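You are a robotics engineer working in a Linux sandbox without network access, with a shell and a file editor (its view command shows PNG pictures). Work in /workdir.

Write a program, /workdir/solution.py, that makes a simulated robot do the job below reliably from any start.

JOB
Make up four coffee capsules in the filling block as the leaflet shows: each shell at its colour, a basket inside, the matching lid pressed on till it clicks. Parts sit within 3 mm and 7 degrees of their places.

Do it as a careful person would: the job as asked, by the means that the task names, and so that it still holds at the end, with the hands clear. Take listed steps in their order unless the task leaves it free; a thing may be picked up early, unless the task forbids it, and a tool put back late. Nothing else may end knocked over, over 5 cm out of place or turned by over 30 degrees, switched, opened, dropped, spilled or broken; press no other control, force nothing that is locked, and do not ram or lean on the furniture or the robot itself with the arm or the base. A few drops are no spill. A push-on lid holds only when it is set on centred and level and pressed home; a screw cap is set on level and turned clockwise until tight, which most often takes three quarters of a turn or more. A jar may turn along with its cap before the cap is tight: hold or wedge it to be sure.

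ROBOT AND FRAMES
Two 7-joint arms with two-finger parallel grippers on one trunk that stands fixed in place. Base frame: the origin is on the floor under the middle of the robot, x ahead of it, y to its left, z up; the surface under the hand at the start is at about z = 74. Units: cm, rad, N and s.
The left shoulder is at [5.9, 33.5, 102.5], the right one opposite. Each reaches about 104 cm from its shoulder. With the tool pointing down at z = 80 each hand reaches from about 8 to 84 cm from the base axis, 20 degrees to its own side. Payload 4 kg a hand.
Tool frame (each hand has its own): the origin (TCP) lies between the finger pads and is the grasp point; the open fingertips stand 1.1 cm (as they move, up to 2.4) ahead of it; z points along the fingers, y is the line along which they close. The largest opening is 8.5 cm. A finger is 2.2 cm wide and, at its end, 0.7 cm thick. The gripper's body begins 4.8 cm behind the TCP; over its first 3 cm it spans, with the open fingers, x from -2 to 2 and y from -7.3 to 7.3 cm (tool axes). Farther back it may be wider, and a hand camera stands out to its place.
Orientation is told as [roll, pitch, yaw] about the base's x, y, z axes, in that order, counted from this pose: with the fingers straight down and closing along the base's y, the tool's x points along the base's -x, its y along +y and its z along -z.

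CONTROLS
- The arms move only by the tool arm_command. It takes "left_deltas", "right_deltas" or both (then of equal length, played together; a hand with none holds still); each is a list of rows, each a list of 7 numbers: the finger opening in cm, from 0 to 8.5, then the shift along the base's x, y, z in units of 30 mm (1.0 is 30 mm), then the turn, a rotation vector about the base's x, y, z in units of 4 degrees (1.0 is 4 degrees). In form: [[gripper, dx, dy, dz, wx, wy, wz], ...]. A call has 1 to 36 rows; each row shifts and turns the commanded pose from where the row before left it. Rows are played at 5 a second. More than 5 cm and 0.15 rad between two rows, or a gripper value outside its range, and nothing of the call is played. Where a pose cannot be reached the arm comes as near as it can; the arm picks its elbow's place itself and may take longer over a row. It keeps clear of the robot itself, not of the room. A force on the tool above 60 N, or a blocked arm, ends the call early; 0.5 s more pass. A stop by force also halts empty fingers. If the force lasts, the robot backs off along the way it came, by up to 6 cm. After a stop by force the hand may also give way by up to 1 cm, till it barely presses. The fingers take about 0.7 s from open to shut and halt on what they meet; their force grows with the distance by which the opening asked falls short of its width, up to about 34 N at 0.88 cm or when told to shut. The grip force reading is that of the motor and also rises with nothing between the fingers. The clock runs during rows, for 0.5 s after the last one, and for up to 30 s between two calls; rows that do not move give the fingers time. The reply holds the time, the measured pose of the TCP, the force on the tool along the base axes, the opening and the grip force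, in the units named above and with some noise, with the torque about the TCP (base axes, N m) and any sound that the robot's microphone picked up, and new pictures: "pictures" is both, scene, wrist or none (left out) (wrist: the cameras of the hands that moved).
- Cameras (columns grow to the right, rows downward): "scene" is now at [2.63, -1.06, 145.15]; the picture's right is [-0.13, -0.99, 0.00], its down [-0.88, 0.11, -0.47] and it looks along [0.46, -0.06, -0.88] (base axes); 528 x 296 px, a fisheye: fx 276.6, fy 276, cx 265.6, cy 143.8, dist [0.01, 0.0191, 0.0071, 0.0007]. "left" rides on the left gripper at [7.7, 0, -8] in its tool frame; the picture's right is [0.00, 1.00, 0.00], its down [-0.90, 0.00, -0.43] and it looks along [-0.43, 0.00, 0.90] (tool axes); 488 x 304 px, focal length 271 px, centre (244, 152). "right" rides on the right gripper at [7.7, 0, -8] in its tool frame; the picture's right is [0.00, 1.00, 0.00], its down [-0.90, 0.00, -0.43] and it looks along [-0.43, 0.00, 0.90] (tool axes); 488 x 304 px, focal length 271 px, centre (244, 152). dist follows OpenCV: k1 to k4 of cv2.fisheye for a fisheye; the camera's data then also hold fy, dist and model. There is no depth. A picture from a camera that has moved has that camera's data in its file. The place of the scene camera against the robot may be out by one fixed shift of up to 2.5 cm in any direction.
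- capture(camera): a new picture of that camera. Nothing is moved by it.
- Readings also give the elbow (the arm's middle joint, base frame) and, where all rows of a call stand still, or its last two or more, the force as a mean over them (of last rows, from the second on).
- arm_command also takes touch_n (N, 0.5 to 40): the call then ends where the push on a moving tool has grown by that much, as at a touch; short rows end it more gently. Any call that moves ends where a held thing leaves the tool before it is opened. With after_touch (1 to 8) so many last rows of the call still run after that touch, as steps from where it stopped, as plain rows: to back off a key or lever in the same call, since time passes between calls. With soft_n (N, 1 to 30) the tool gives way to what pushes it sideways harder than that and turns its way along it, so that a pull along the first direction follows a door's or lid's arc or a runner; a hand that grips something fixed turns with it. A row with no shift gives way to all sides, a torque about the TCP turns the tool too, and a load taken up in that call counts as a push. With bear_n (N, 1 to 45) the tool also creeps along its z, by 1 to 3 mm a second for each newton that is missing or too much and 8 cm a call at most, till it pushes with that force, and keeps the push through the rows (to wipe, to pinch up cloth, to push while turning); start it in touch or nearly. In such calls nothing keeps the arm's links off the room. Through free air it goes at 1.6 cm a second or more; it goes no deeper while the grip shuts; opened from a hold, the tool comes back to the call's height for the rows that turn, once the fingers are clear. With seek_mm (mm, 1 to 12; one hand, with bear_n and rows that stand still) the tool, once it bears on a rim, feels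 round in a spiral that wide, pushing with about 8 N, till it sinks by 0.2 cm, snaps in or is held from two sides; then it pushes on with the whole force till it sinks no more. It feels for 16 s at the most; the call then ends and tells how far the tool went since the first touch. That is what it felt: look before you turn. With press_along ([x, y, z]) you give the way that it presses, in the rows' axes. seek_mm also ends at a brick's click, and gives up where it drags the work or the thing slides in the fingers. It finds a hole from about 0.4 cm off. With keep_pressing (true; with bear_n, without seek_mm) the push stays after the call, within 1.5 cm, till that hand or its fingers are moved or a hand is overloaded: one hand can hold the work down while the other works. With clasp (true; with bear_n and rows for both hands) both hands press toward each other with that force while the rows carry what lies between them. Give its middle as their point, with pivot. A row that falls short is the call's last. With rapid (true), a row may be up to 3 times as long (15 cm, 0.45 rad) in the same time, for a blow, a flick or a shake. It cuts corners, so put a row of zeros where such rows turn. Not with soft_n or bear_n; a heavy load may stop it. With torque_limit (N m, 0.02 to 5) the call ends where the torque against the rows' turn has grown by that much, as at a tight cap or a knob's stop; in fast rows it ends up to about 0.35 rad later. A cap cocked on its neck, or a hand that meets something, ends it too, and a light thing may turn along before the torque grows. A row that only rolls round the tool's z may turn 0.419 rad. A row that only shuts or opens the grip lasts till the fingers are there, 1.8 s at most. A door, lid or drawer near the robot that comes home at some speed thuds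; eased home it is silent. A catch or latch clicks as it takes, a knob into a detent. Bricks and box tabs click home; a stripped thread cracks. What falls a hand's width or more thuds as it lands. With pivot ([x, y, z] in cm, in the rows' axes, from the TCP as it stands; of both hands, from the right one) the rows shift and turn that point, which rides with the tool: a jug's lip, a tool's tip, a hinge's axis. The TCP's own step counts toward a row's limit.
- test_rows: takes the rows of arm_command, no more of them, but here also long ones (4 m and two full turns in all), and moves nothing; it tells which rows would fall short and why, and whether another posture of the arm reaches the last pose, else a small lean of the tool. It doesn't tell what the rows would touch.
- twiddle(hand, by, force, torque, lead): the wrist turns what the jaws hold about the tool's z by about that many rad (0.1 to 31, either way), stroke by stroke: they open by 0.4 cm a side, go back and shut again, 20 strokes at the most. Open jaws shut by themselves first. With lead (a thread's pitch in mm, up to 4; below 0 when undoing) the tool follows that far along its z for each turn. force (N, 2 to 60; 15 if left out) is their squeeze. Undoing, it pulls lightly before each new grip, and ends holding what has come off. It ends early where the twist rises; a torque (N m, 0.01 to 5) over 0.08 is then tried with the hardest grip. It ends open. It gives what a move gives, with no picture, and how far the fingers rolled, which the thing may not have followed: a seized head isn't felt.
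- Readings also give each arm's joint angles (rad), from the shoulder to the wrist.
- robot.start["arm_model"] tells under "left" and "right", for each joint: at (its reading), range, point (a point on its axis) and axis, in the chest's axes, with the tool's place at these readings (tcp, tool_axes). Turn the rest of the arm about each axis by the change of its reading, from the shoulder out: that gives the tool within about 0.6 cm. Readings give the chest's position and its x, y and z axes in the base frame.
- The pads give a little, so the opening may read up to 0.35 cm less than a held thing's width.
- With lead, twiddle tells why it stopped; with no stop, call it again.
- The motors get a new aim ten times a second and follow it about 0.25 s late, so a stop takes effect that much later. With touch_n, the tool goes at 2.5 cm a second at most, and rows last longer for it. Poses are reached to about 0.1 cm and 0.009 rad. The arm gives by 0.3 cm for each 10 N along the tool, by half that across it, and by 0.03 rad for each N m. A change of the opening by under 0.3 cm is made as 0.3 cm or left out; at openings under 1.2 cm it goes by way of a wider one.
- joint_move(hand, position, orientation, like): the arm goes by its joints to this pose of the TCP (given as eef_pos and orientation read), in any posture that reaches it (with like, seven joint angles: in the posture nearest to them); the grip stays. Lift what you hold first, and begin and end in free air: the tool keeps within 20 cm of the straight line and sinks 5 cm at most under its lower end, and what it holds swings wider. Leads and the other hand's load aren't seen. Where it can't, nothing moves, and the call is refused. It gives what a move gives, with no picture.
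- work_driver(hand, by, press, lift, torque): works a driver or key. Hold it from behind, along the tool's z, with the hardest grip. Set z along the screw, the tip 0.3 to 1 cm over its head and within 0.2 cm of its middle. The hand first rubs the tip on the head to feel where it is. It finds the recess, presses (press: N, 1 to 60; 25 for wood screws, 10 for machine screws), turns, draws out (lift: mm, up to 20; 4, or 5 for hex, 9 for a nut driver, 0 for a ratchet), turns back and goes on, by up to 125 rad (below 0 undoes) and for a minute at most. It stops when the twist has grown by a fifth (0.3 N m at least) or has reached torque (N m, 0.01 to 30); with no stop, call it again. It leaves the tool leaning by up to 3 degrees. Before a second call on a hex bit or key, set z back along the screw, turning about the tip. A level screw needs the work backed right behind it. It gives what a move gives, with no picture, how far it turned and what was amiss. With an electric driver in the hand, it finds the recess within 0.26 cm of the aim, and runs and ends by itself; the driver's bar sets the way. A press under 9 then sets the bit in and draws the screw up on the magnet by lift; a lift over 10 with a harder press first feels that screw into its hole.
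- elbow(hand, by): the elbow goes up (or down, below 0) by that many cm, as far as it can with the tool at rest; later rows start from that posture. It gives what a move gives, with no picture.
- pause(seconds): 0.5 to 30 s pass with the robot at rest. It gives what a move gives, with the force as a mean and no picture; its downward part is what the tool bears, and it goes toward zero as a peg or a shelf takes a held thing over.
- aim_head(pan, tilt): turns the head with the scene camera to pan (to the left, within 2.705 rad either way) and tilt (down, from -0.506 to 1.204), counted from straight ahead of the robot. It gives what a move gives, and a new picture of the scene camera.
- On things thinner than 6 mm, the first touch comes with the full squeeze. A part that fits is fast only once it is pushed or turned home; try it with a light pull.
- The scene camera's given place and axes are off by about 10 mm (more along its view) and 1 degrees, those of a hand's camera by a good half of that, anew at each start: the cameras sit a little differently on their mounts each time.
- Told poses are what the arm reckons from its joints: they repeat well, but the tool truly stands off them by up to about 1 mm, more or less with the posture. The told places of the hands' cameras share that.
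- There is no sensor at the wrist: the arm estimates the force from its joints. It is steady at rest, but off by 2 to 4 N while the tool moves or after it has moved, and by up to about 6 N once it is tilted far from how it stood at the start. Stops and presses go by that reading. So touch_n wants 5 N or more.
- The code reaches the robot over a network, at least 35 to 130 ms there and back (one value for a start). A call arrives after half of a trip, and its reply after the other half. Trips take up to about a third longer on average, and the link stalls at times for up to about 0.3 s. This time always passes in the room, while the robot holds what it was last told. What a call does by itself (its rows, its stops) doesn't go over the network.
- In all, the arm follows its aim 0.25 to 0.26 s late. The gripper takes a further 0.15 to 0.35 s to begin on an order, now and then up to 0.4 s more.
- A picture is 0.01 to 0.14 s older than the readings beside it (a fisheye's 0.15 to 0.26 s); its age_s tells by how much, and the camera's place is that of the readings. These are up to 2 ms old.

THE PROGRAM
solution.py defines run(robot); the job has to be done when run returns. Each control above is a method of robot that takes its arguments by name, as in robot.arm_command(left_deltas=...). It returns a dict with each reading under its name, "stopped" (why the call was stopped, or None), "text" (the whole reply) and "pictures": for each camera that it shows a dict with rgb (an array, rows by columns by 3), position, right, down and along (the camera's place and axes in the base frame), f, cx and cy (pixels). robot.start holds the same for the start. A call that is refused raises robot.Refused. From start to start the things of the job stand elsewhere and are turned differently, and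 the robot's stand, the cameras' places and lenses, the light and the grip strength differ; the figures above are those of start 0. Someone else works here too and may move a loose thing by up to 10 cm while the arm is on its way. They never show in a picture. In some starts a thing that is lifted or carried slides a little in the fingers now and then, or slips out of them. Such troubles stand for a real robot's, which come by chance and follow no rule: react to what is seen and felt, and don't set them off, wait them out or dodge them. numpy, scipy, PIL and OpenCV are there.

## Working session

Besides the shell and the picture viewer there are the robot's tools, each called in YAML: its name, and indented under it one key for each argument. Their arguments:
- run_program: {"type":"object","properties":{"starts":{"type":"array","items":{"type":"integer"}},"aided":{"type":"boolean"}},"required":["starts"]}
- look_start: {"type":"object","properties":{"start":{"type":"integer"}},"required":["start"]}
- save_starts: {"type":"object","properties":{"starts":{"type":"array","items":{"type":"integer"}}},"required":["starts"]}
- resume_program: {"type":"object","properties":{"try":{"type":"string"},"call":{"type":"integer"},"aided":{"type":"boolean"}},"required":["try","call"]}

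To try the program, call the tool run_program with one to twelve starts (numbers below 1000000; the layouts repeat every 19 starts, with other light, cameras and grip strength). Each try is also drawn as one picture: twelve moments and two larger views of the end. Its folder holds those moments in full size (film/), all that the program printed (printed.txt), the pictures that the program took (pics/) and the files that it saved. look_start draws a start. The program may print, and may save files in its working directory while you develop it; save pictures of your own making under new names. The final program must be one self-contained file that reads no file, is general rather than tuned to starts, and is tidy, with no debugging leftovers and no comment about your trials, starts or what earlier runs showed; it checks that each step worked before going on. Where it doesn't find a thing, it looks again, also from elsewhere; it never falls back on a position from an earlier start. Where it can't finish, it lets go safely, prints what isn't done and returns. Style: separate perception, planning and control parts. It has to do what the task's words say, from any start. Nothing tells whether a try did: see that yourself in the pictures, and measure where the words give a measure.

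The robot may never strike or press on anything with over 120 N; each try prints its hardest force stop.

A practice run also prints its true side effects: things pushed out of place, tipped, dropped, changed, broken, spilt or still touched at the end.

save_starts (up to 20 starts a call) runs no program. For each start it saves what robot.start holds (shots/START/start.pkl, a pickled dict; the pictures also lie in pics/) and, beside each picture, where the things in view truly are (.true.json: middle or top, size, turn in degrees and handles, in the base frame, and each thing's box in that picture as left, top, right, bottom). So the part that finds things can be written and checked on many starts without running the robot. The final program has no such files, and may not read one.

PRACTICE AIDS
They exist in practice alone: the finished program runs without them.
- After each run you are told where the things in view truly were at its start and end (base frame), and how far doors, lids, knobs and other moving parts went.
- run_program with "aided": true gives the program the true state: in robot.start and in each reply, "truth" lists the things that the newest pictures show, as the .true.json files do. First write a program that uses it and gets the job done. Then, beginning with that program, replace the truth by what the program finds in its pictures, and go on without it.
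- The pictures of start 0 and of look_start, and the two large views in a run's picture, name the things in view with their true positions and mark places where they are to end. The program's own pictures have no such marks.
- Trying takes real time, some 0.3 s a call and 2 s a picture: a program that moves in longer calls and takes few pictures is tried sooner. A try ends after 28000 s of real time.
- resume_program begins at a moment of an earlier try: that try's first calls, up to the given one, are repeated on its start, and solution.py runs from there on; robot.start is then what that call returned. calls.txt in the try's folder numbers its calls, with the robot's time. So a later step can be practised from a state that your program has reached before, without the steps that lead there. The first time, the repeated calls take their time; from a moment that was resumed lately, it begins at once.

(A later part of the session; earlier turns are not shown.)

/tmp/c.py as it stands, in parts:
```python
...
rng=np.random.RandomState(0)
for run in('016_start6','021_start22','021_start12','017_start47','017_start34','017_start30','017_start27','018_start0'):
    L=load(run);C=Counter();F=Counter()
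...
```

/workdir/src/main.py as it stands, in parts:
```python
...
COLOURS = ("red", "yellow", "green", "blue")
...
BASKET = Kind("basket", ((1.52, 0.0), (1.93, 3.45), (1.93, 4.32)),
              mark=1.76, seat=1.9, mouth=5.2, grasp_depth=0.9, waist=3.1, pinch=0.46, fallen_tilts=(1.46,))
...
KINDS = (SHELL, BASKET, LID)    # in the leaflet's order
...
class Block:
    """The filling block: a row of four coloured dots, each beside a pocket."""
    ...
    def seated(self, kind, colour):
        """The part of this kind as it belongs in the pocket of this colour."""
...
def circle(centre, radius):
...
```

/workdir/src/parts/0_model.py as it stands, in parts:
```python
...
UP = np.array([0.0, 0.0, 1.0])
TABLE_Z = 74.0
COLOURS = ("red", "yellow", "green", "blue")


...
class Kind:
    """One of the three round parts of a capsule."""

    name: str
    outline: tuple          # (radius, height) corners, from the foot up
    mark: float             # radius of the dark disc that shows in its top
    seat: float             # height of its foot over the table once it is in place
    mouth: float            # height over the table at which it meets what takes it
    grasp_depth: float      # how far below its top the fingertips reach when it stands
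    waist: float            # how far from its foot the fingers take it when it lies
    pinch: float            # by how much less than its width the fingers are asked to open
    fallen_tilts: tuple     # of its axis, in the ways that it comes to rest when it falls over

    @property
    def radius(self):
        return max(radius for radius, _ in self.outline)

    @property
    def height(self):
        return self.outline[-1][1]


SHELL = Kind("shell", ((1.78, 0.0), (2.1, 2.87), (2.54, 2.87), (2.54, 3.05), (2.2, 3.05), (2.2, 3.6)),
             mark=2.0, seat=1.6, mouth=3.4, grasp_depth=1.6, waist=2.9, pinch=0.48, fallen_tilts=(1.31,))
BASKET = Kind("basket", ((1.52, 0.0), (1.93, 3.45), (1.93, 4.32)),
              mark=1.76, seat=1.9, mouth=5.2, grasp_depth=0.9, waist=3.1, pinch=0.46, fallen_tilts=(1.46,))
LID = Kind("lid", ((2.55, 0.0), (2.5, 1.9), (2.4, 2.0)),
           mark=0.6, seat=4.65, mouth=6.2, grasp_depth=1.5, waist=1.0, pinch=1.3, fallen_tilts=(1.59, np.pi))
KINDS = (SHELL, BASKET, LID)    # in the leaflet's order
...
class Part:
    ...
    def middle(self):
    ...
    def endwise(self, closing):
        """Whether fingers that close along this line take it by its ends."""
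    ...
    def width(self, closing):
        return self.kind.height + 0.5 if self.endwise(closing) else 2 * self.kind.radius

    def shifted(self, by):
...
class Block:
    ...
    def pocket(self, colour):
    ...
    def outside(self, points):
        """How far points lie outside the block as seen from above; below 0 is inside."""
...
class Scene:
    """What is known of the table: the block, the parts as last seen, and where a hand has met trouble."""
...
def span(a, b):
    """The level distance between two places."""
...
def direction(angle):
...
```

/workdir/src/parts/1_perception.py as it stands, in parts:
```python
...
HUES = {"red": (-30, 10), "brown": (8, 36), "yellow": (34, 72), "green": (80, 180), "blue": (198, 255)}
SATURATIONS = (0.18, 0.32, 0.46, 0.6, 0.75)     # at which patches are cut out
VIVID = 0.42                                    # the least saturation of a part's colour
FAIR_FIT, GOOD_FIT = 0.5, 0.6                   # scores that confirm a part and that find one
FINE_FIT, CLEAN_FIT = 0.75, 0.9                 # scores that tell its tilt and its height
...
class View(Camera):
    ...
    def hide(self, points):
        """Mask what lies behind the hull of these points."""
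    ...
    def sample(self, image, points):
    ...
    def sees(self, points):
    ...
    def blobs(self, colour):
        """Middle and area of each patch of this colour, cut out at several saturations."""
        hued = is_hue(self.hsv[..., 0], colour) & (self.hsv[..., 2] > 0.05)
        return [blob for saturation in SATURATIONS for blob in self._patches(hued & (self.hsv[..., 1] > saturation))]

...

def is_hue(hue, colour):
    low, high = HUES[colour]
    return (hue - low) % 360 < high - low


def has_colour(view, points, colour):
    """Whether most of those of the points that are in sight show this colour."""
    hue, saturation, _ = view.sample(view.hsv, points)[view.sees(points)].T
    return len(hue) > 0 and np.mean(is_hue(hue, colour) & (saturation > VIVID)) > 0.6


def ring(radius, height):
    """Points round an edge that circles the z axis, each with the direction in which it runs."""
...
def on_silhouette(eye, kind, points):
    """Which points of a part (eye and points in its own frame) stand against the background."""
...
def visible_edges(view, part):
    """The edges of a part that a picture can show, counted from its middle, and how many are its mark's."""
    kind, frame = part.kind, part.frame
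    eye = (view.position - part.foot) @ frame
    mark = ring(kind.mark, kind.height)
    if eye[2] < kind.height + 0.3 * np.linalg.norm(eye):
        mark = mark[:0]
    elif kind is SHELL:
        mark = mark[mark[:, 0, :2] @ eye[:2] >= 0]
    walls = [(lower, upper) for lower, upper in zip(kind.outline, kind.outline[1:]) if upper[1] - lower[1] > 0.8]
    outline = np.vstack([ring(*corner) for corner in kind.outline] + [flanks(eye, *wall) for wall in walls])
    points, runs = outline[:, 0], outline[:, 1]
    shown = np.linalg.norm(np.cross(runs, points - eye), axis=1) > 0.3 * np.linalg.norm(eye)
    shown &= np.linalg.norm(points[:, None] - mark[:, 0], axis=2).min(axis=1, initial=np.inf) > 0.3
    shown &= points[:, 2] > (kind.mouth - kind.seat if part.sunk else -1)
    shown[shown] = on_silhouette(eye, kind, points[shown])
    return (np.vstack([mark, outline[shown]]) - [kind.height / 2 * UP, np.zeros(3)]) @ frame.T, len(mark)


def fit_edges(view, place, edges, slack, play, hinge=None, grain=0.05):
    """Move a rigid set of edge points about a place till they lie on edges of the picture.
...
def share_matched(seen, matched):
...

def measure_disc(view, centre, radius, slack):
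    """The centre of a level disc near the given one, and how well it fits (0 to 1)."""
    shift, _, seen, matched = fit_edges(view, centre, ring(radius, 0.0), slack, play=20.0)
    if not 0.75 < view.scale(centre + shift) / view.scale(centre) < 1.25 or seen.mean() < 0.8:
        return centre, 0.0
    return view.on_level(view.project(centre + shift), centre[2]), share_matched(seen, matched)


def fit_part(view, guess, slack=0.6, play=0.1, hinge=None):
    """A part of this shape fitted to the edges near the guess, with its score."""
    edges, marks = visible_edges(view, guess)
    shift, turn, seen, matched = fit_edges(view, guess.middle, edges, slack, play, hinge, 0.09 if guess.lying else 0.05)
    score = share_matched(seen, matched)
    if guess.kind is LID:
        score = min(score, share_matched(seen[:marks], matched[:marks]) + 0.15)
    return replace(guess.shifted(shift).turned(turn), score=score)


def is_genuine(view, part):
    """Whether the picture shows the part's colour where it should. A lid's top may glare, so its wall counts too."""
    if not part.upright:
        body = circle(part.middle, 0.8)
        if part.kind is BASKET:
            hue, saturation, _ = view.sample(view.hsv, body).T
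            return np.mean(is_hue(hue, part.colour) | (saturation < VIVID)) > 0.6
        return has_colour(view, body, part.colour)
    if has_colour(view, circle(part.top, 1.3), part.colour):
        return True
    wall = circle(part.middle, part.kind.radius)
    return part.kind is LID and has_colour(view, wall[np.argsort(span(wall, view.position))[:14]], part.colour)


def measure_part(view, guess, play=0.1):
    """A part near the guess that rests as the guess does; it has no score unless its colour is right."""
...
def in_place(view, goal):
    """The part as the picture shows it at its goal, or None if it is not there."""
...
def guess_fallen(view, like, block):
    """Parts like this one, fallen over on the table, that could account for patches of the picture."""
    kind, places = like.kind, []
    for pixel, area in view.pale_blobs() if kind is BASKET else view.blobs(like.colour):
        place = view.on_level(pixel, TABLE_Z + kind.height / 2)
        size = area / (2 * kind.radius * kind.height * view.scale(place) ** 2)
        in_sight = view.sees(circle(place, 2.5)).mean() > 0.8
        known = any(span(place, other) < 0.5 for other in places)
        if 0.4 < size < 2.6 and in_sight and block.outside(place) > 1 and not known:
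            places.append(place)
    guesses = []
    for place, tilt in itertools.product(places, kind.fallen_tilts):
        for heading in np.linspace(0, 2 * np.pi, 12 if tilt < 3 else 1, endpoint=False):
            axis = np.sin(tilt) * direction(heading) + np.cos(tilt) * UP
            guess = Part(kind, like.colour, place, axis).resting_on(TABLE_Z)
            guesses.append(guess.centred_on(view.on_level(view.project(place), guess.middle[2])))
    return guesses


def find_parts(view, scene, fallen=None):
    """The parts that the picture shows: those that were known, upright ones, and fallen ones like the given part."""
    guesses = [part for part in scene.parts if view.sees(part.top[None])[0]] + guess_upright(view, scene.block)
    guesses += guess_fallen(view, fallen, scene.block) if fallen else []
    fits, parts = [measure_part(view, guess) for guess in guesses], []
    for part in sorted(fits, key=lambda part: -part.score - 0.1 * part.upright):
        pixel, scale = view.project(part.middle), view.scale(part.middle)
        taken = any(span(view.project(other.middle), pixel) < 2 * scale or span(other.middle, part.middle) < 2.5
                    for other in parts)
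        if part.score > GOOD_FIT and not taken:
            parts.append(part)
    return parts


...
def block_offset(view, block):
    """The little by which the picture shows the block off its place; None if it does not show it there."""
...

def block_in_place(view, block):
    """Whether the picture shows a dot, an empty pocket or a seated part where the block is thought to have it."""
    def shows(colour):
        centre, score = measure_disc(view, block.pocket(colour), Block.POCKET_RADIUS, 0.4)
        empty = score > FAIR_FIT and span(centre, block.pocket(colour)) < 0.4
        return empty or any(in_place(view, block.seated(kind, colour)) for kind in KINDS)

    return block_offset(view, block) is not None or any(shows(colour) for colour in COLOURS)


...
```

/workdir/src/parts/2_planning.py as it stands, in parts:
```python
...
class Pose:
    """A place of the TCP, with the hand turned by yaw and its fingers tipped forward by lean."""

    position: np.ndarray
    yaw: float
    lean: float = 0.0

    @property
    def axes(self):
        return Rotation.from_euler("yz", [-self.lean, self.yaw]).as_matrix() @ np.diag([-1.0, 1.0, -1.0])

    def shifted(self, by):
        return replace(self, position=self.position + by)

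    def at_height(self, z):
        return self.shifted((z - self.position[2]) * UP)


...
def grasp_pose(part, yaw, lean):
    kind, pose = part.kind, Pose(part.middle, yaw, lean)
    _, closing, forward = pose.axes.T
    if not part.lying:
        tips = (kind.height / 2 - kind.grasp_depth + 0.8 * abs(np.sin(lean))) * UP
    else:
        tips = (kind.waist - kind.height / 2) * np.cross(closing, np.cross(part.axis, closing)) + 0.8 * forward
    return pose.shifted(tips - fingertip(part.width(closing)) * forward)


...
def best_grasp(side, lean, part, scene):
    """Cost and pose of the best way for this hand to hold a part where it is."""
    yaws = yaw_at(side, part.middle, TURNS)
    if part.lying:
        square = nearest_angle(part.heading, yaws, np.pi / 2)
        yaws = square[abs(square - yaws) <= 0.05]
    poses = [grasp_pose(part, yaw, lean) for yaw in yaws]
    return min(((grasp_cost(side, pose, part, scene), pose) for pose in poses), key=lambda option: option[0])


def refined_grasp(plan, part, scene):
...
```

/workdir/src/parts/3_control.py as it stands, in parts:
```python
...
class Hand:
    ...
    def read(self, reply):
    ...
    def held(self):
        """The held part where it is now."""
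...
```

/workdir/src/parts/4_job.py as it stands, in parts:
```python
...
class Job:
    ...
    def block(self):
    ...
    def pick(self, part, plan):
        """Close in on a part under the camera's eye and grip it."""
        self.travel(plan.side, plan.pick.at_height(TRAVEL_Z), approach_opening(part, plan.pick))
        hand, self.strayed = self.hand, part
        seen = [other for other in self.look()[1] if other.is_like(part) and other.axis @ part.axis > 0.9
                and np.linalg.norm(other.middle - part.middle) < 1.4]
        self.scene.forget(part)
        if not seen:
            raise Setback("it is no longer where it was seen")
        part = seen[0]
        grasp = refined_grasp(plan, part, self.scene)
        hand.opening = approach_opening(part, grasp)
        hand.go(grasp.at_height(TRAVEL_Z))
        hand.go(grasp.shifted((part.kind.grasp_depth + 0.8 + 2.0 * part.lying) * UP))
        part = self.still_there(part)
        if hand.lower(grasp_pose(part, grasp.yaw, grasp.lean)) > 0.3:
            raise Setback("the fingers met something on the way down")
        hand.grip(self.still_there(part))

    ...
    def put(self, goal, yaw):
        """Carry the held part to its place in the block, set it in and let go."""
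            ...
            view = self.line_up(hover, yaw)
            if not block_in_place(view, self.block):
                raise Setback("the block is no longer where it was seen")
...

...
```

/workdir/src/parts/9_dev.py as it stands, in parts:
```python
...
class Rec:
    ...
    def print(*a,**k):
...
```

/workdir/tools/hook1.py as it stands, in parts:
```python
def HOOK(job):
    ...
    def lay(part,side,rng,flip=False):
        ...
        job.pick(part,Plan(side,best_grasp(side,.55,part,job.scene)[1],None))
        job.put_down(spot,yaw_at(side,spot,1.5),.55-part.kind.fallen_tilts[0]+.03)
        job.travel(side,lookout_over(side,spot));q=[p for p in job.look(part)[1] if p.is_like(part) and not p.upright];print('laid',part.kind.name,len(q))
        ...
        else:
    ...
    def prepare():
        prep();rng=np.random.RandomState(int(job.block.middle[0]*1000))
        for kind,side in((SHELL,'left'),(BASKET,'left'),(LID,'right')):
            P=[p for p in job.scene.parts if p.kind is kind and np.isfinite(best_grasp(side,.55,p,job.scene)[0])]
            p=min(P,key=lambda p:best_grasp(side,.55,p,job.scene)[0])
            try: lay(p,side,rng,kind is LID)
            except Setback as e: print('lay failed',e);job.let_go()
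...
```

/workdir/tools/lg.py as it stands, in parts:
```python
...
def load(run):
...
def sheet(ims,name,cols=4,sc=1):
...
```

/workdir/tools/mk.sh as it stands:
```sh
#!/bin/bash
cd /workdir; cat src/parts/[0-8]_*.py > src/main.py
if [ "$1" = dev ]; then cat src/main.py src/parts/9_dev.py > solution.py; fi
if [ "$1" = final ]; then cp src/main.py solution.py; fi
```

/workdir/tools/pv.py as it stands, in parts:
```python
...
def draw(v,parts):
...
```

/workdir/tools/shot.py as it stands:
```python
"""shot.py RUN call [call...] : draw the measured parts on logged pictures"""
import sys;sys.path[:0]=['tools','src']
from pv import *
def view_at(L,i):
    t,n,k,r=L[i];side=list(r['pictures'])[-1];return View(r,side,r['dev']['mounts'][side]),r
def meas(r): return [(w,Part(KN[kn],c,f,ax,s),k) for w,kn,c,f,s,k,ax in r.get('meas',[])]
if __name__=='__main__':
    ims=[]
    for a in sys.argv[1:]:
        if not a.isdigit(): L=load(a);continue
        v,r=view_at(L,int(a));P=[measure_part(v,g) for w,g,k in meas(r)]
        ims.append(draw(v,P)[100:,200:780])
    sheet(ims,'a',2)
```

```bash
cd /workdir; grep -E "^    P" runs/022_start104/trace.txt | tail -42 | grep -o "br.b \[7[^']*" | sort | uniq -c | head -8; grep -B22 "block is no" runs/022_start101/trace.txt | grep -v "M in_place" | cut -c1-160; cat > /tmp/d.py <<'E'
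import sys;sys.path[:0]=['tools','src']
from shot import *
L=load('022_start104');ims=[pic(L[i][3]) for i in (224,227,229,234)]
L=load('022_start108');ims+=[pic(L[192][3])]
L=load('022_start101');i=[i for i,(t,n,k,r) in enumerate(L) if 'line_up/look' in t and 'line_up' not in L[i+1][0]][0];ims+=[pic(L[i][3])];print(i)
sheet(ims,'a',2,1.25)
E
python3 /tmp/d.py
```

```text
      1 br.b [73.  -3.7 75.8] 0.64 t84 h-11
      1 br.b [73.  -3.7 75.8] 0.65 t84 h12
      1 br.b [73.  -3.8 75.8] 0.70 t84 h-24
      1 br.b [73.1 -3.7 75.8] 0.69 t84 h-8
      1 br.b [73.1 -3.7 75.8] 0.75 t84 h-141
      1 br.b [73.2 -3.7 75.8] 0.70 t84 h-140
      1 br.b [73.2 -3.8 75.8] 0.63 t84 h-170
      1 br.b [73.2 -3.9 75.8] 0.79 t84 h132
64 110.6 red shell pick/grip/set_opening l [63.87, 36.77, 78.07] [0.005, 0.0, 0.559] F [0.6, 0.1, 0.9] gap 4.88 7.1  
65 112.4 red shell put/carry/go l [63.84, 36.82, 85.63] [-0.003, 0.0, 0.557] F [1.4, -1.2, 0.1] gap 4.88 7.4  
66 115.8 red shell put/carry/go l [64.99, 19.01, 85.57] [0.0, -0.005, 0.463] F [-0.9, 0.0, 0.5] gap 4.88 6.9  
67 119.1 red shell put/carry/go l [65.97, 2.49, 85.58] [-0.002, -0.002, 0.372] F [0.0, -1.5, 1.0] gap 4.88 6.8  
68 121.1 red shell put/carry/go l [57.85, 1.9, 85.62] [0.003, 0.0, 0.65] F [0.9, -0.4, 0.5] gap 4.88 6.8  
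69 121.9 red shell put/line_up/look l [57.85, 1.88, 85.57] [0.003, 0.002, 0.65] F [0.4, -0.5, 0.5] gap 4.88 6.8  
    M held shell score 0.84 moved [ 0.01  0.06 -0.  ] tilt 0.2
70 123.2 red shell put/line_up/go l [57.86, 1.77, 82.07] [-0.005, 0.0, 0.649] F [0.8, -0.6, 1.5] gap 4.88 7.1  
71 124.0 red shell put/line_up/look l [57.86, 1.78, 82.1] [-0.007, 0.0, 0.649] F [0.8, -0.4, 1.5] gap 4.88 6.8  
    M held shell score 0.82 moved [ 0.03 -0.01 -0.  ] tilt 0.7
    !! shell of the red capsule: the block is no longer where it was seen
71
```

View /workdir/view/a.png

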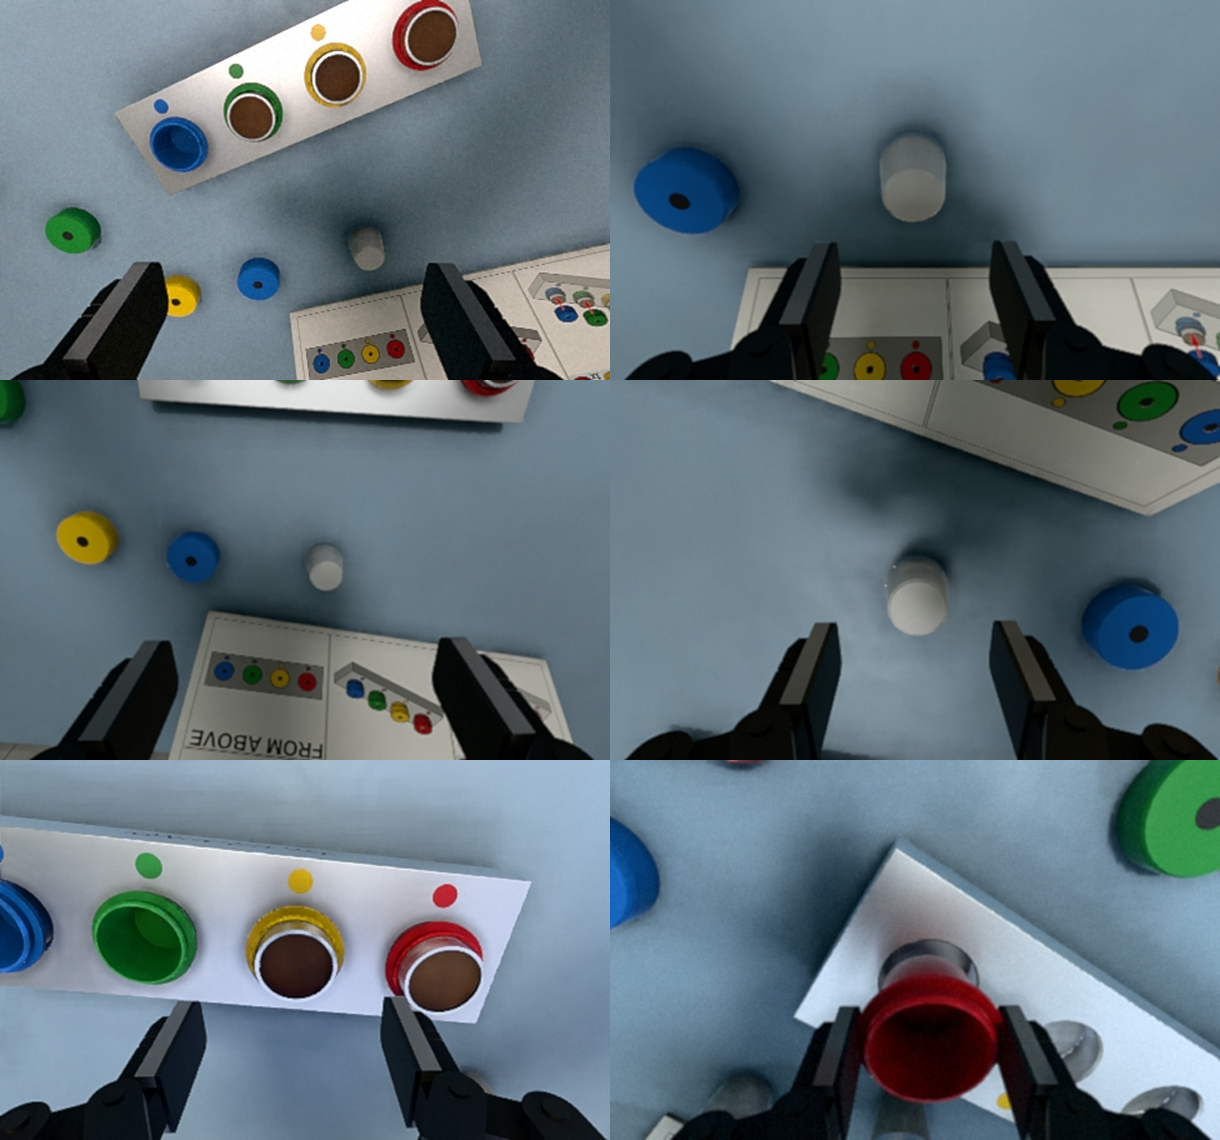

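```bash
cd /workdir; cat > /tmp/e.py <<'E'
import sys;sys.path[:0]=['tools','src']
from shot import *
import glob,pickle
R=[]
for d in sorted(glob.glob('runs/022_*')+glob.glob('runs/021_*')+glob.glob('runs/017_*')):
    L=load(d[5:]);prev={}
    for i,(t,n,k,r) in enumerate(L):
        if 'basket look_at_pocket/look/look' in t or 'lid look_at_pocket/look/look' in t:
            col,kind=t.split()[:2];prev[col,kind]=prev.get((col,kind),0)+1
            if kind=='lid' and prev[col,kind]>1:
                if col not in('red','yellow'):continue
                cls='lid '+col
            else: cls='empty '+col if kind=='basket' and prev[col,kind]==1 else 'coffee'
            v,_=view_at(L,i);B=Block(*r['dev']['block']);p=fit_part(v,B.seated(BASKET,col),play=.2)
            h,s,val=v.sample(v.hsv,circle(p.top,1.3)).T;rs=v.sample(v.hsv,circle(p.top,1.85))
            R.append((cls,d[9:],i,np.median((h+180)%360-180),np.median(s),np.median(val),p.score,np.median(rs[:,1]),np.median(rs[:,2])))
pickle.dump(R,open('/tmp/R.pkl','wb'))
for cls in sorted({r[0] for r in R}):
    A=np.array([r[3:] for r in R if r[0]==cls]);print(cls,len(A),'min',A.min(0),'max',A.max(0))
for r in sorted([r for r in R if r[0]=='coffee'],key=lambda r:r[3])[:6]+sorted([r for r in R if r[0]=='coffee'],key=lambda r:r[4])[:5]:print(r[1:3],np.array(r[3:]))
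E
python3 /tmp/e.py
```

```text
coffee 158 min [-147.48    0.52    0.09    0.32    0.      0.27] max [100.27   0.99   0.45   0.97   0.93   0.99]
empty blue 19 min [-148.15    0.77    0.12    0.32    0.21    0.28] max [-116.01    0.99    0.24    0.47    0.9     0.65]
empty green 19 min [103.27   0.95   0.07   0.29   0.47   0.21] max [133.42   0.98   0.21   0.54   0.86   0.5 ]
empty red 19 min [-5.25  0.97  0.15  0.32  0.7   0.3 ] max [3.32 0.99 0.31 0.52 0.91 0.72]
empty yellow 19 min [41.13  0.98  0.18  0.31  0.69  0.35] max [49.57  0.99  0.46  0.52  0.93  0.78]
lid red 38 min [-9.18  0.61  0.37  0.15  0.5   0.36] max [3.51 0.94 0.94 0.35 0.92 0.93]
lid yellow 39 min [28.39  0.52  0.16  0.16  0.03  0.42] max [51.85  0.98  1.    0.94  0.97  1.  ]
('start22', 392) [-147.48    0.99    0.22    0.41    0.75    0.49]
('start104', 279) [-143.11    0.99    0.18    0.37    0.93    0.32]
('start104', 259) [-141.9     0.99    0.16    0.32    0.93    0.32]
('start108', 192) [9.22 0.53 0.18 0.9  0.16 0.9 ]
('start108', 196) [9.24 0.53 0.17 0.9  0.15 0.8 ]
('start108', 280) [9.89 0.52 0.22 0.9  0.1  0.97]
('start108', 280) [9.89 0.52 0.22 0.9  0.1  0.97]
('start108', 196) [9.24 0.53 0.17 0.9  0.15 0.8 ]
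('start108', 192) [9.22 0.53 0.18 0.9  0.16 0.9 ]
('start108', 249) [13.41  0.54  0.2   0.89  0.16  0.93]
('start108', 171) [13.82  0.55  0.19  0.9   0.16  0.87]
```

```bash
cd /workdir; python3 - <<'E'
def sub(f,a,b,n=1):
    p='src/parts/'+f;s=open(p).read();assert s.count(a)==n,(f,a,s.count(a));open(p,'w').write(s.replace(a,b))
O,P,Q,C,J='0_model.py','1_perception.py','2_planning.py','3_control.py','4_job.py'
sub(O,'fallen_tilts=(1.31,))','lying_tilt=1.31)')
sub(O,'fallen_tilts=(1.46,))','lying_tilt=1.46)')
sub(O,'fallen_tilts=(1.59, np.pi))','lying_tilt=1.59)')
sub(O,'    fallen_tilts: tuple     # of its axis, in the ways that it comes to rest when it falls over','    lying_tilt: float       # of its axis when it lies on its side')
sub(O,'''    @property
    def heading(self):''','''    @property
    def inverted(self):
        return not self.lying and self.axis[2] < 0

    @property
    def heading(self):''')
sub(O,'''        return self.kind.height + 0.5 if self.endwise(closing) else 2 * self.kind.radius
''','''        """How wide it is where fingers that close along this line take it."""
        radii, heights = np.array(self.kind.outline).T
        if self.endwise(closing):
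            return self.kind.height + 0.5
        return 2 * (np.interp(self.kind.height / 2, heights, radii) if self.inverted else self.kind.radius)
''')
sub(P,'''itertools.product(places, kind.fallen_tilts):''','''itertools.product(places, (kind.lying_tilt, np.pi)):''')
sub(P,'''VIVID = 0.42                                    # the least saturation of a part's colour
''','''VIVID, DULL = 0.42, 0.3                         # the least saturation of a part's colour and of coffee
''')
sub(P,'is_hue(self.hsv[..., 0], colour)','is_hue(self.hsv, colour)')
sub(P,'''def is_hue(hue, colour):
    low, high = HUES[colour]
    return (hue - low) % 360 < high - low
''','''def is_hue(hsv, colour):
    """Which pixels have the hue of this colour. A bluish light turns brown toward red as it pales it."""
    low, high = HUES[colour]
    if colour == "brown":
        low = low - 40 * np.maximum(0.85 - hsv[..., 1], 0.0)
    return (hsv[..., 0] - low) % 360 < high - low
''')
sub(P,'''    hue, saturation, _ = view.sample(view.hsv, points)[view.sees(points)].T
    return len(hue) > 0 and np.mean(is_hue(hue, colour) & (saturation > VIVID)) > 0.6
''','''    hsv = view.sample(view.hsv, points)[view.sees(points)]
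    return len(hsv) > 0 and np.mean(is_hue(hsv, colour) & (hsv[:, 1] > (DULL if colour == "brown" else VIVID))) > 0.6
''')
sub(P,'''            hue, saturation, _ = view.sample(view.hsv, body).T
            return np.mean(is_hue(hue, part.colour) | (saturation < VIVID)) > 0.6
''','''            hsv = view.sample(view.hsv, body)
            return np.mean(is_hue(hsv, part.colour) | (hsv[:, 1] < VIVID)) > 0.6
''')
sub(P,'''        centre, score = measure_disc(view, block.pocket(colour), Block.POCKET_RADIUS, 0.4)
        empty = score > FAIR_FIT and span(centre, block.pocket(colour)) < 0.4
''','''        shift, _, seen, matched = fit_edges(view, block.pocket(colour), ring(Block.POCKET_RADIUS, 0.0), 0.4, play=0.1)
        empty = share_matched(seen, matched) > FAIR_FIT and np.linalg.norm(shift) < 0.4
''')
sub(Q,'''    if not part.lying:
        tips = (kind.height / 2 - kind.grasp_depth + 0.8 * abs(np.sin(lean))) * UP
    else:
        tips = (kind.waist - kind.height / 2) * np.cross(closing, np.cross(part.axis, closing)) + 0.8 * forward
''','''    if part.lying:
        tips = (kind.waist - kind.height / 2) * np.cross(closing, np.cross(part.axis, closing)) + 0.8 * forward
    elif part.inverted:
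        tips = 0.2 * UP
    else:
        tips = (kind.height / 2 - kind.grasp_depth + 0.8 * abs(np.sin(lean))) * UP
''')
sub(J,'2.0 * part.lying','2.0 * (not part.upright)')
E
sed -n 218,226p src/parts/2_planning.py; tools/mk.sh; sed -i 's/fallen_tilts\[0\]/lying_tilt/' tools/hook1.py
sed -i "s/for run in('016_start6',/for run in('022_start101','022_start108','016_start6',/; s/,'017_start34','017_start30','017_start27','018_start0'//" /tmp/c.py; python3 /tmp/c.py
cat > /tmp/f.py <<'E'
import sys;sys.path[:0]=['tools','src']
from shot import *
L=load('022_start104')
for i in (224,227,229,231,234,237,239,242):
    if not L[i][3]['pictures']: continue
    v,r=view_at(L,i);S=Scene(Block(*r['dev']['block']))
    print(i,[(p.middle.round(1),round(p.score,2),round(np.degrees(p.tilt))) for p in find_parts(v,S,S.block.seated(BASKET,'blue')) if p.kind is BASKET and not p.sunk])
L=load('022_start108');v,r=view_at(L,192);print(in_place(v,Block(*r['dev']['block']).seated(BASKET,'yellow')))
E
python3 /tmp/f.py
```

```text
    return abreast if abs(sideways) < lane - 2 and span(*abreast) > 4 else abreast[1:]


def free_spot(side, near, scene):
    """A place on the bare table before the block, with room for this hand to lean both ways there."""
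    def room(point):
        return min([span(point, other.middle) - other.kind.radius for other in scene.parts] + [scene.block.outside(point)])

    def worth(spot):
022_start101 {('shell', False): 2, ('shell', True): 3, ('basket', True): 4, ('lid', True): 4} moved: {False: 26}
022_start108 {('shell', True): 3, ('shell', False): 1, ('basket', True): 3, ('lid', True): 4} moved: {False: 22}
016_start6 {('shell', False): 1, ('shell', True): 3, ('basket', True): 4, ('lid', True): 4} moved: {False: 24}
021_start22 {('shell', True): 4, ('basket', True): 4, ('lid', True): 4} moved: {False: 24}
021_start12 {('shell', True): 3, ('shell', False): 1, ('basket', True): 4, ('lid', True): 4} moved: {False: 24}
017_start47 {('shell', True): 4, ('basket', True): 4, ('lid', True): 4} moved: {False: 23, True: 1}
224 [(array([73. , -3.7, 76.2]), np.float64(0.81), 180)]
227 [(array([73.1, -3.8, 76.2]), np.float64(0.73), 180)]
229 [(array([73. , -3.9, 76.2]), np.float64(0.79), 180)]
231 [(array([73.1, -3.8, 76.2]), np.float64(0.9), 180), (array([84.1, 14.7, 75.8]), np.float64(0.62), 84)]
234 [(array([73.2, -3.8, 76.2]), np.float64(0.67), 180)]
237 [(array([73. , -3.8, 76.2]), np.float64(0.78), 180)]
239 [(array([ 83.6, -13.7,  75.8]), np.float64(0.69), 84)]
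Part(kind=Kind(name='basket', outline=((1.52, 0.0), (1.93, 3.45), (1.93, 4.32)), mark=1.76, seat=1.9, mouth=5.2, grasp_depth=0.9, waist=3.1, pinch=0.46, lying_tilt=1.46), colour='brown', foot=array([52.96, 13.4 , 75.87]), axis=array([0., 0., 1.]), sunk=True, score=np.float64(0.9032258064516129))
```

```bash
cd /workdir; cat > /tmp/f.py <<'E'
import sys;sys.path[:0]=['tools','src']
from shot import *
L=load('022_start104');ims=[]
for i in (231,239,234,227):
    v,r=view_at(L,i);S=Scene(Block(*r['dev']['block']))
    P=[p for p in find_parts(v,S,S.block.seated(BASKET,'blue')) if p.kind is BASKET and not p.sunk]
    im=draw(v,P);ims.append(im[100:520,150:800])
sheet(ims,'a',2)
import glob,json
X={}
for f in glob.glob('shots/*/pics/*scene.true.json')+glob.glob('shots/*/*scene.true.json'):
    T=json.load(open(f));T=T if isinstance(T,list) else T.get('things',T)
    b=[t for t in T if 'block' in t['name']];l=[t for t in T if 'leaflet' in t['name']]
    if b and l: X[tuple(b[0]['centre'][:2])]=(l[0]['centre'][:2],l[0]['yaw'],max(t['centre'][0] for t in T if 'basket' in t['name']));last=l[0]
print(X);print(last)
E
python3 /tmp/f.py
```

```text
{(49.5, 6.5): ([88.6, 8.0], -86.0, 69.5), (51.0, 15.7): ([88.3, 12.9], -91.0, 70.0), (49.5, 7.8): ([84.6, 10.9], -94.0, 69.1), (57.3, 13.0): ([89.5, 15.2], -96.0, 73.0), (52.2, 5.0): ([86.2, 5.8], -94.0, 70.2), (54.8, -0.6): ([90.7, 11.1], -100.0, 73.3), (51.0, 4.5): ([89.0, -0.2], -85.0, 66.3)}
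{'name': 'leaflet', 'centre': [89.0, -0.2, 87.3], 'size': [42.0, 19.3, 26.5], 'yaw': -85.0, 'tilt': 0, 'foot_top_z': [74.0, 100.5], 'box': [263, 27, 392, 120]}
```

View /workdir/view/a.png

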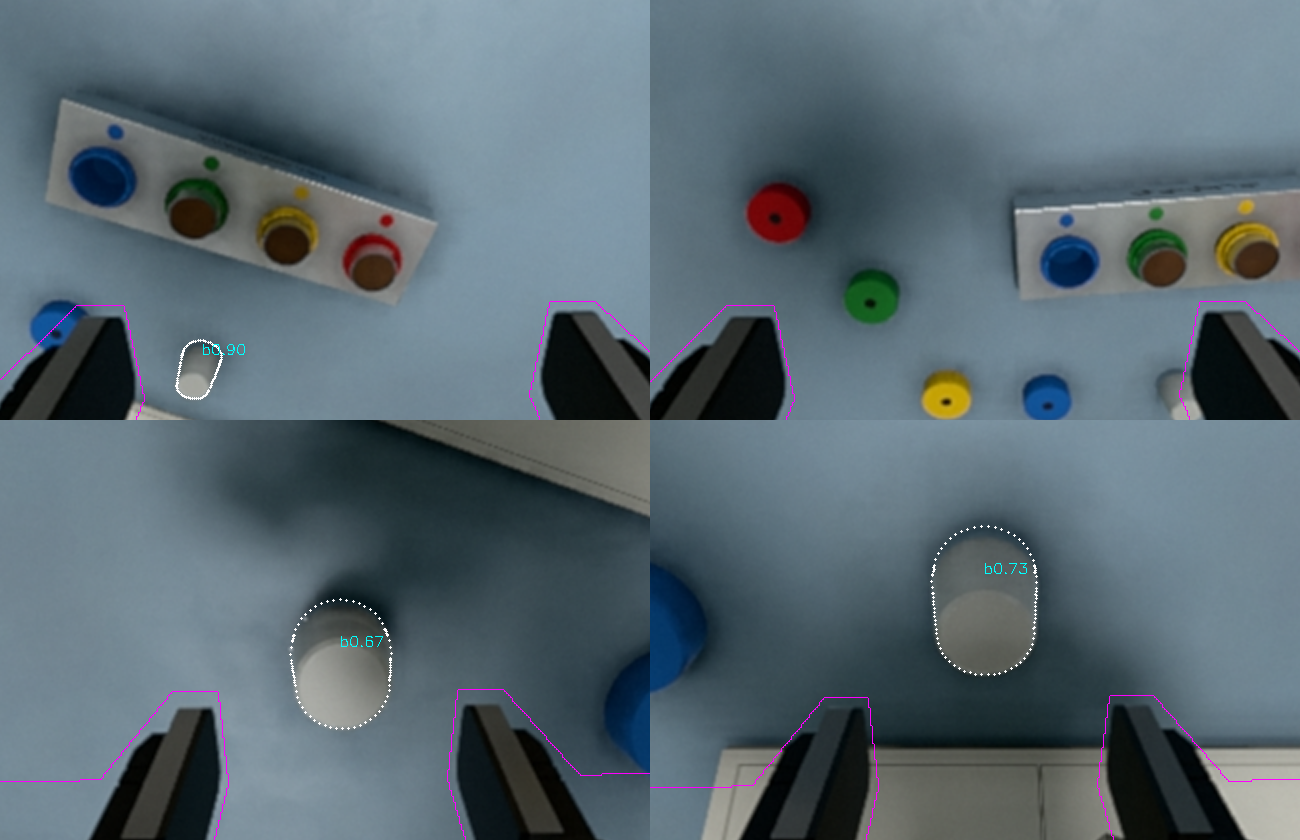

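```bash
cd /workdir; python3 - <<'E'
def sub(f,a,b,n=1):
    p='src/parts/'+f;s=open(p).read();assert s.count(a)==n,(f,a,s.count(a));open(p,'w').write(s.replace(a,b))
O,P,Q,C,J='0_model.py','1_perception.py','2_planning.py','3_control.py','4_job.py'
sub(O,'TABLE_Z = 74.0\n','TABLE_Z = 74.0\nLEAFLET_X = 80.0    # the leaflet stands at the back of the table; what shows beyond this is printed on it\n')
sub(P,'''    shown[shown] = on_silhouette(eye, kind, points[shown])
''','''    foot_in_sight = (points[shown, 2] == 0) & (eye[2] < -0.5 * np.linalg.norm(eye))
    shown[shown] = foot_in_sight | on_silhouette(eye, kind, points[shown])
''')
sub(P,'0.09 if guess.lying else 0.05','0.05 if guess.upright else 0.09')
sub(P,'''    fits, parts = [measure_part(view, guess) for guess in guesses], []
''','''    fits, parts = [measure_part(view, guess) for guess in guesses if guess.middle[0] < LEAFLET_X], []
''')
sub(P,'''        shift, _, seen, matched = fit_edges(view, block.pocket(colour), ring(Block.POCKET_RADIUS, 0.0), 0.4, play=0.1)
        empty = share_matched(seen, matched) > FAIR_FIT and np.linalg.norm(shift) < 0.4
''','''        centre, score = measure_disc(view, block.pocket(colour), Block.POCKET_RADIUS, 0.4, in_sight=0.4)
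        empty = score > FAIR_FIT and span(centre, block.pocket(colour)) < 0.4
''')
sub(P,'''def measure_disc(view, centre, radius, slack):
    """The centre of a level disc near the given one, and how well it fits (0 to 1)."""''','''def measure_disc(view, centre, radius, slack, in_sight=0.8):
    """The centre of a level disc near the given one, and how well it fits (0 to 1) if enough of it is in sight."""''')
sub(P,'seen.mean() < 0.8:','seen.mean() < in_sight:')
sub(Q,'''        return min([span(point, other.middle) - other.kind.radius for other in scene.parts] + [scene.block.outside(point)])
''','''        gaps = [span(point, other.middle) - other.kind.radius for other in scene.parts]
        return min(gaps + [scene.block.outside(point)])
''')
E
tools/mk.sh; python3 /tmp/c.py; cat > /tmp/g.py <<'E'
import sys;sys.path[:0]=['tools','src']
from shot import *
L=load('022_start104')
for i in (224,227,229,231,234,237):
    v,r=view_at(L,i);S=Scene(Block(*r['dev']['block']))
    print(i,[(p.middle.round(1),round(float(p.score),2),round(np.degrees(p.tilt))) for p in find_parts(v,S,S.block.seated(BASKET,'blue')) if p.kind is BASKET and not p.sunk],end='; ')
print()
for run in ('021_start22','021_start3','019_start22','019_start0'):
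    L=load(run);sc={}
    for i,(t,n,k,r) in enumerate(L):
        for w,g,kk in meas(r):
            if w=='still_there' and not g.upright: sc.setdefault((g.kind.name,round(g.tilt)),[]).append(round(float(measure_part(view_at(L,i)[0],g).score),2))
    print(run,{k:min(v) for k,v in sc.items()})
E
python3 /tmp/g.py
```

```text
022_start101 {('shell', False): 1, ('shell', True): 4, ('basket', True): 4, ('lid', True): 4} moved: {False: 26}
022_start108 {('shell', True): 3, ('shell', False): 1, ('basket', True): 3, ('lid', True): 4} moved: {False: 22}
016_start6 {('shell', True): 4, ('basket', True): 4, ('lid', True): 4} moved: {False: 24}
021_start22 {('shell', True): 4, ('basket', True): 4, ('lid', True): 4} moved: {False: 24}
021_start12 {('shell', True): 4, ('basket', True): 4, ('lid', True): 4} moved: {False: 24}
017_start47 {('shell', True): 4, ('basket', True): 4, ('lid', True): 4} moved: {False: 21, True: 3}
224 [(array([73. , -3.7, 76.2]), 0.79, 180)]; 227 [(array([73. , -3.8, 76.2]), 0.8, 180)]; 229 [(array([73. , -3.9, 76.2]), 0.82, 180)]; 231 [(array([73. , -3.8, 76.2]), 0.93, 180)]; 234 [(array([73.1, -3.8, 76.2]), 0.79, 180)]; 237 [(array([73. , -3.8, 76.2]), 0.8, 180)]; 
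021_start22 {('shell', 1): 0.85, ('basket', 1): 0.82, ('lid', 2): 0.95, ('lid', 3): 0.99}
021_start3 {('shell', 1): 0.85, ('basket', 1): 0.84, ('lid', 2): 0.9, ('lid', 3): 1.0}
019_start22 {('shell', 1): 0.75, ('lid', 2): 1.0}
019_start0 {('shell', 1): 0.93, ('basket', 1): 0.72, ('lid', 2): 0.94, ('lid', 3): 0.9}
```

```bash
cd /workdir; cat > /tmp/h.py <<'E'
import sys;sys.path[:0]=['tools','src']
from shot import *
import glob
rng=np.random.RandomState(int(sys.argv[1]));n=0
for d in sorted(glob.glob('runs/022_*'))[int(sys.argv[1])::2]:
    L=load(d[5:])
    for i,(t,nm,k,r) in enumerate(L):
        if r['pictures'] and i and (t.startswith('prepare/look') or 'choose_part/look' in t and i<260) and r['dev']['block']:
            v,_=view_at(L,i);S=Scene(Block(*r['dev']['block']));n+=1
            for kind in KINDS:
                g=S.block.seated(kind,COLOURS[rng.randint(4)])
                for p in find_parts(v,S,g):
                    if not p.upright: print(d[9:],i,p.colour,p.kind.name,p.middle.round(1),round(float(p.score),2),round(np.degrees(p.tilt)))
print(n,'views')
E
(python3 /tmp/h.py 0 > /tmp/h0 & python3 /tmp/h.py 1 > /tmp/h1; wait); cat /tmp/h0 /tmp/h1 | head -50
```

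```text
start101 80 brown basket [72.  27.4 75.8] 0.77 84
start101 80 brown basket [70.2 20.3 75.8] 0.69 84
start103 27 brown basket [ 65.3 -12.6  75.8] 0.62 84
22 views
start104 224 brown basket [73.  -3.7 76.2] 0.79 180
start104 229 brown basket [73.  -3.9 76.2] 0.82 180
start104 231 brown basket [73.  -3.8 76.2] 0.93 180
start104 237 brown basket [73.  -3.8 76.2] 0.8 180
start104 241 brown basket [72.9 -3.9 76.2] 0.85 180
start104 245 brown basket [73.  -3.8 76.2] 0.82 180
start104 253 brown basket [73.  -3.8 76.2] 0.83 180
start104 256 brown basket [73.  -3.7 76.2] 0.94 180
start106 25 brown basket [72.  25.4 75.8] 0.74 84
34 views
```

```bash
cd /workdir; python3 - <<'E'
def sub(f,a,b,n=1):
    p='src/parts/'+f;s=open(p).read();assert s.count(a)==n,(f,a,s.count(a));open(p,'w').write(s.replace(a,b))
O,P,Q,C,J='0_model.py','1_perception.py','2_planning.py','3_control.py','4_job.py'
sub(P,'''def block_in_place(view, block):
    """Whether the picture shows a dot, an empty pocket or a seated part where the block is thought to have it."""
''','''def block_in_place(view, block, held):
    """Whether the picture shows, past a held part, a dot, a pocket or a seated part where the block should have it."""
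''')
sub(P,'''    return block_offset(view, block) is not None or any(''','''    view.hide(np.vstack([circle(held.foot + height * UP, radius) for radius, height in held.kind.outline]))
    return block_offset(view, block) is not None or any(''')
sub(P,'in_sight=0.4)','in_sight=0.3)')
sub(J,'block_in_place(view, self.block)','block_in_place(view, self.block, hand.held)')
E
tools/mk.sh; cat > /tmp/c.py <<'E'
import sys;sys.path[:0]=['tools','src']
from shot import *
from collections import Counter
rng=np.random.RandomState(0)
for run in('022_start101','022_start108','022_start102','022_start110','016_start6','021_start12','017_start47'):
    L=load(run);C=Counter();F=Counter()
    for i,(t,n,k,r) in enumerate(L):
        if 'line_up/look' in t and 'line_up' not in L[i+1][0]:
            v,_=view_at(L,i);B=Block(*r['dev']['block']);h=[g for w,g,k in meas(r) if w=='held'][0]
            sv=M.block_offset;M.block_offset=lambda *a:None
            C[bool(block_in_place(v,B,h))]+=1;M.block_offset=sv
            for _ in range(2):F[bool(block_in_place(v,replace(B,middle=B.middle+rng.uniform(1.5,10)*direction(rng.uniform(0,6.3))),h))]+=1
    print(run,dict(C),'moved:',dict(F))
E
python3 /tmp/c.py
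```

```text
022_start101 {True: 13} moved: {False: 26}
022_start108 {True: 11} moved: {False: 22}
022_start102 {True: 12} moved: {False: 24}
022_start110 {True: 12} moved: {False: 24}
016_start6 {True: 12} moved: {False: 24}
021_start12 {True: 12} moved: {False: 24}
017_start47 {True: 12} moved: {False: 22, True: 2}
```

```bash
cd /workdir; sed -e 's/lay(p,side,rng,kind is LID)/lay(p,side,rng,True)/' -e "s/,(LID,'right')):/):/" tools/hook1.py > tools/hook1b.py; tools/mk.sh dev; cat tools/hook1b.py >> solution.py
```

```text
(no output)
```

run_program:
  starts: [104,7]
  aided: true

```text
start 104: the program ran to its end; ended at 859 s after 493 calls; force stops 0; side effects: none; picture: runs/023_start104/film.png
truly, at the start (base frame, cm): filling block middle [54.2, -5.3, 75.7], turned -87.0 degrees; red capsule shell middle [68.3, 15.8, 75.8], turned -28.0 degrees; filled coffee basket middle [76.3, 5.2, 76.2], turned 32.0 degrees; yellow capsule shell middle [39.4, 6.9, 75.8], turned -154.0 degrees; filled coffee basket middle [74.4, -2.4, 76.2], turned 17.0 degrees; green capsule shell middle [56.1, 32.8, 75.8], turned -69.0 degrees; filled coffee basket middle [64.7, -17.7, 76.2], turned 143.0 degrees; blue capsule shell middle [43.5, 25.7, 75.8], turned -110.0 degrees; filled coffee basket middle [74.7, -8.9, 76.2], turned -2.0 degrees; red capsule lid middle [51.5, -41.5, 75.0], turned 42.0 degrees; yellow capsule lid middle [73.0, -27.9, 75.0], turned 99.0 degrees; green capsule lid middle [60.5, -34.4, 75.0], turned 0.0 degrees; blue capsule lid middle [74.0, -17.4, 75.0], turned -41.0 degrees
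truly, at the end (base frame, cm): filling block middle [54.2, -5.3, 75.7], turned -87.0 degrees; red capsule shell middle [53.9, 6.0, 77.4], turned -5.0 degrees; filled coffee basket middle [55.2, -16.5, 78.0], turned 54.0 degrees; yellow capsule shell middle [54.3, -1.6, 77.4], turned -32.0 degrees; filled coffee basket middle [53.8, 6.0, 78.0], turned 28.0 degrees; green capsule shell middle [54.6, -9.0, 77.4], turned -64.0 degrees; filled coffee basket middle [54.3, -1.6, 78.0], turned 161.0 degrees; blue capsule shell middle [55.2, -16.5, 77.4], turned -160.0 degrees; filled coffee basket middle [54.5, -9.1, 78.0], turned 5.0 degrees; red capsule lid middle [53.9, 6.0, 79.6], turned 91.0 degrees; yellow capsule lid middle [54.3, -1.6, 79.6], turned 127.0 degrees; green capsule lid middle [54.6, -9.0, 79.6], turned 29.0 degrees; blue capsule lid middle [55.2, -16.6, 79.8], turned -52.0 degrees
laid shell 1
truth [([36.6, 34.1, 75.8], 180)]
laid basket 1
truth [([39.2, 7.9, 76.1], 180)]
basket of the blue capsule: it is no longer where it was seen
all four capsules are made up
calls 494 sim 859.2 cpu 57

start 7: the program ran to its end; ended at 734 s after 438 calls; force stops 0; side effects: none; picture: runs/023_start7/film.png
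truly, at the start (base frame, cm): filling block middle [54.8, -0.6, 75.7], turned -90.0 degrees; red capsule shell middle [58.9, 24.7, 75.8], turned -88.0 degrees; filled coffee basket middle [72.6, 15.0, 76.2], turned 171.0 degrees; yellow capsule shell middle [38.3, 10.3, 75.8], turned 56.0 degrees; filled coffee basket middle [65.6, -2.1, 76.2], turned -171.0 degrees; green capsule shell middle [60.1, 33.6, 75.8], turned -159.0 degrees; filled coffee basket middle [72.0, 0.0, 76.2], turned -16.0 degrees; blue capsule shell middle [46.5, 21.4, 75.8], turned 133.0 degrees; filled coffee basket middle [73.3, -9.9, 76.2], turned -67.0 degrees; red capsule lid middle [66.1, -22.8, 75.0], turned -29.0 degrees; yellow capsule lid middle [71.6, -36.7, 75.0], turned -15.0 degrees; green capsule lid middle [43.4, -28.7, 75.0], turned 53.0 degrees; blue capsule lid middle [44.4, -19.9, 75.0], turned -95.0 degrees; leaflet middle [90.7, 11.1, 87.3], turned -100.0 degrees
truly, at the end (base frame, cm): filling block middle [54.8, -0.6, 75.7], turned -90.0 degrees; filled coffee basket middle [55.1, -11.8, 78.0], turned 144.0 degrees; yellow capsule shell middle [55.1, 3.2, 77.4], turned 93.0 degrees; green capsule shell middle [55.0, -4.4, 77.4], turned -158.0 degrees; filled coffee basket middle [55.1, 3.2, 78.0], turned -21.0 degrees; blue capsule shell middle [55.1, -11.8, 77.4], turned -108.0 degrees; filled coffee basket middle [55.0, -4.4, 78.0], turned -54.0 degrees; red capsule lid middle [55.1, 10.7, 79.6], turned -3.0 degrees; yellow capsule lid middle [55.1, 3.2, 79.8], turned 23.0 degrees; green capsule lid middle [55.0, -4.4, 79.6], turned 78.0 degrees; blue capsule lid middle [55.0, -11.8, 79.8], turned -90.0 degrees
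laid shell 1
truth [([43.9, 50.9, 75.8], 180)]
lay failed it has moved
shell of the red capsule: it has moved
all four capsules are made up
calls 439 sim 734.1 cpu 50
```

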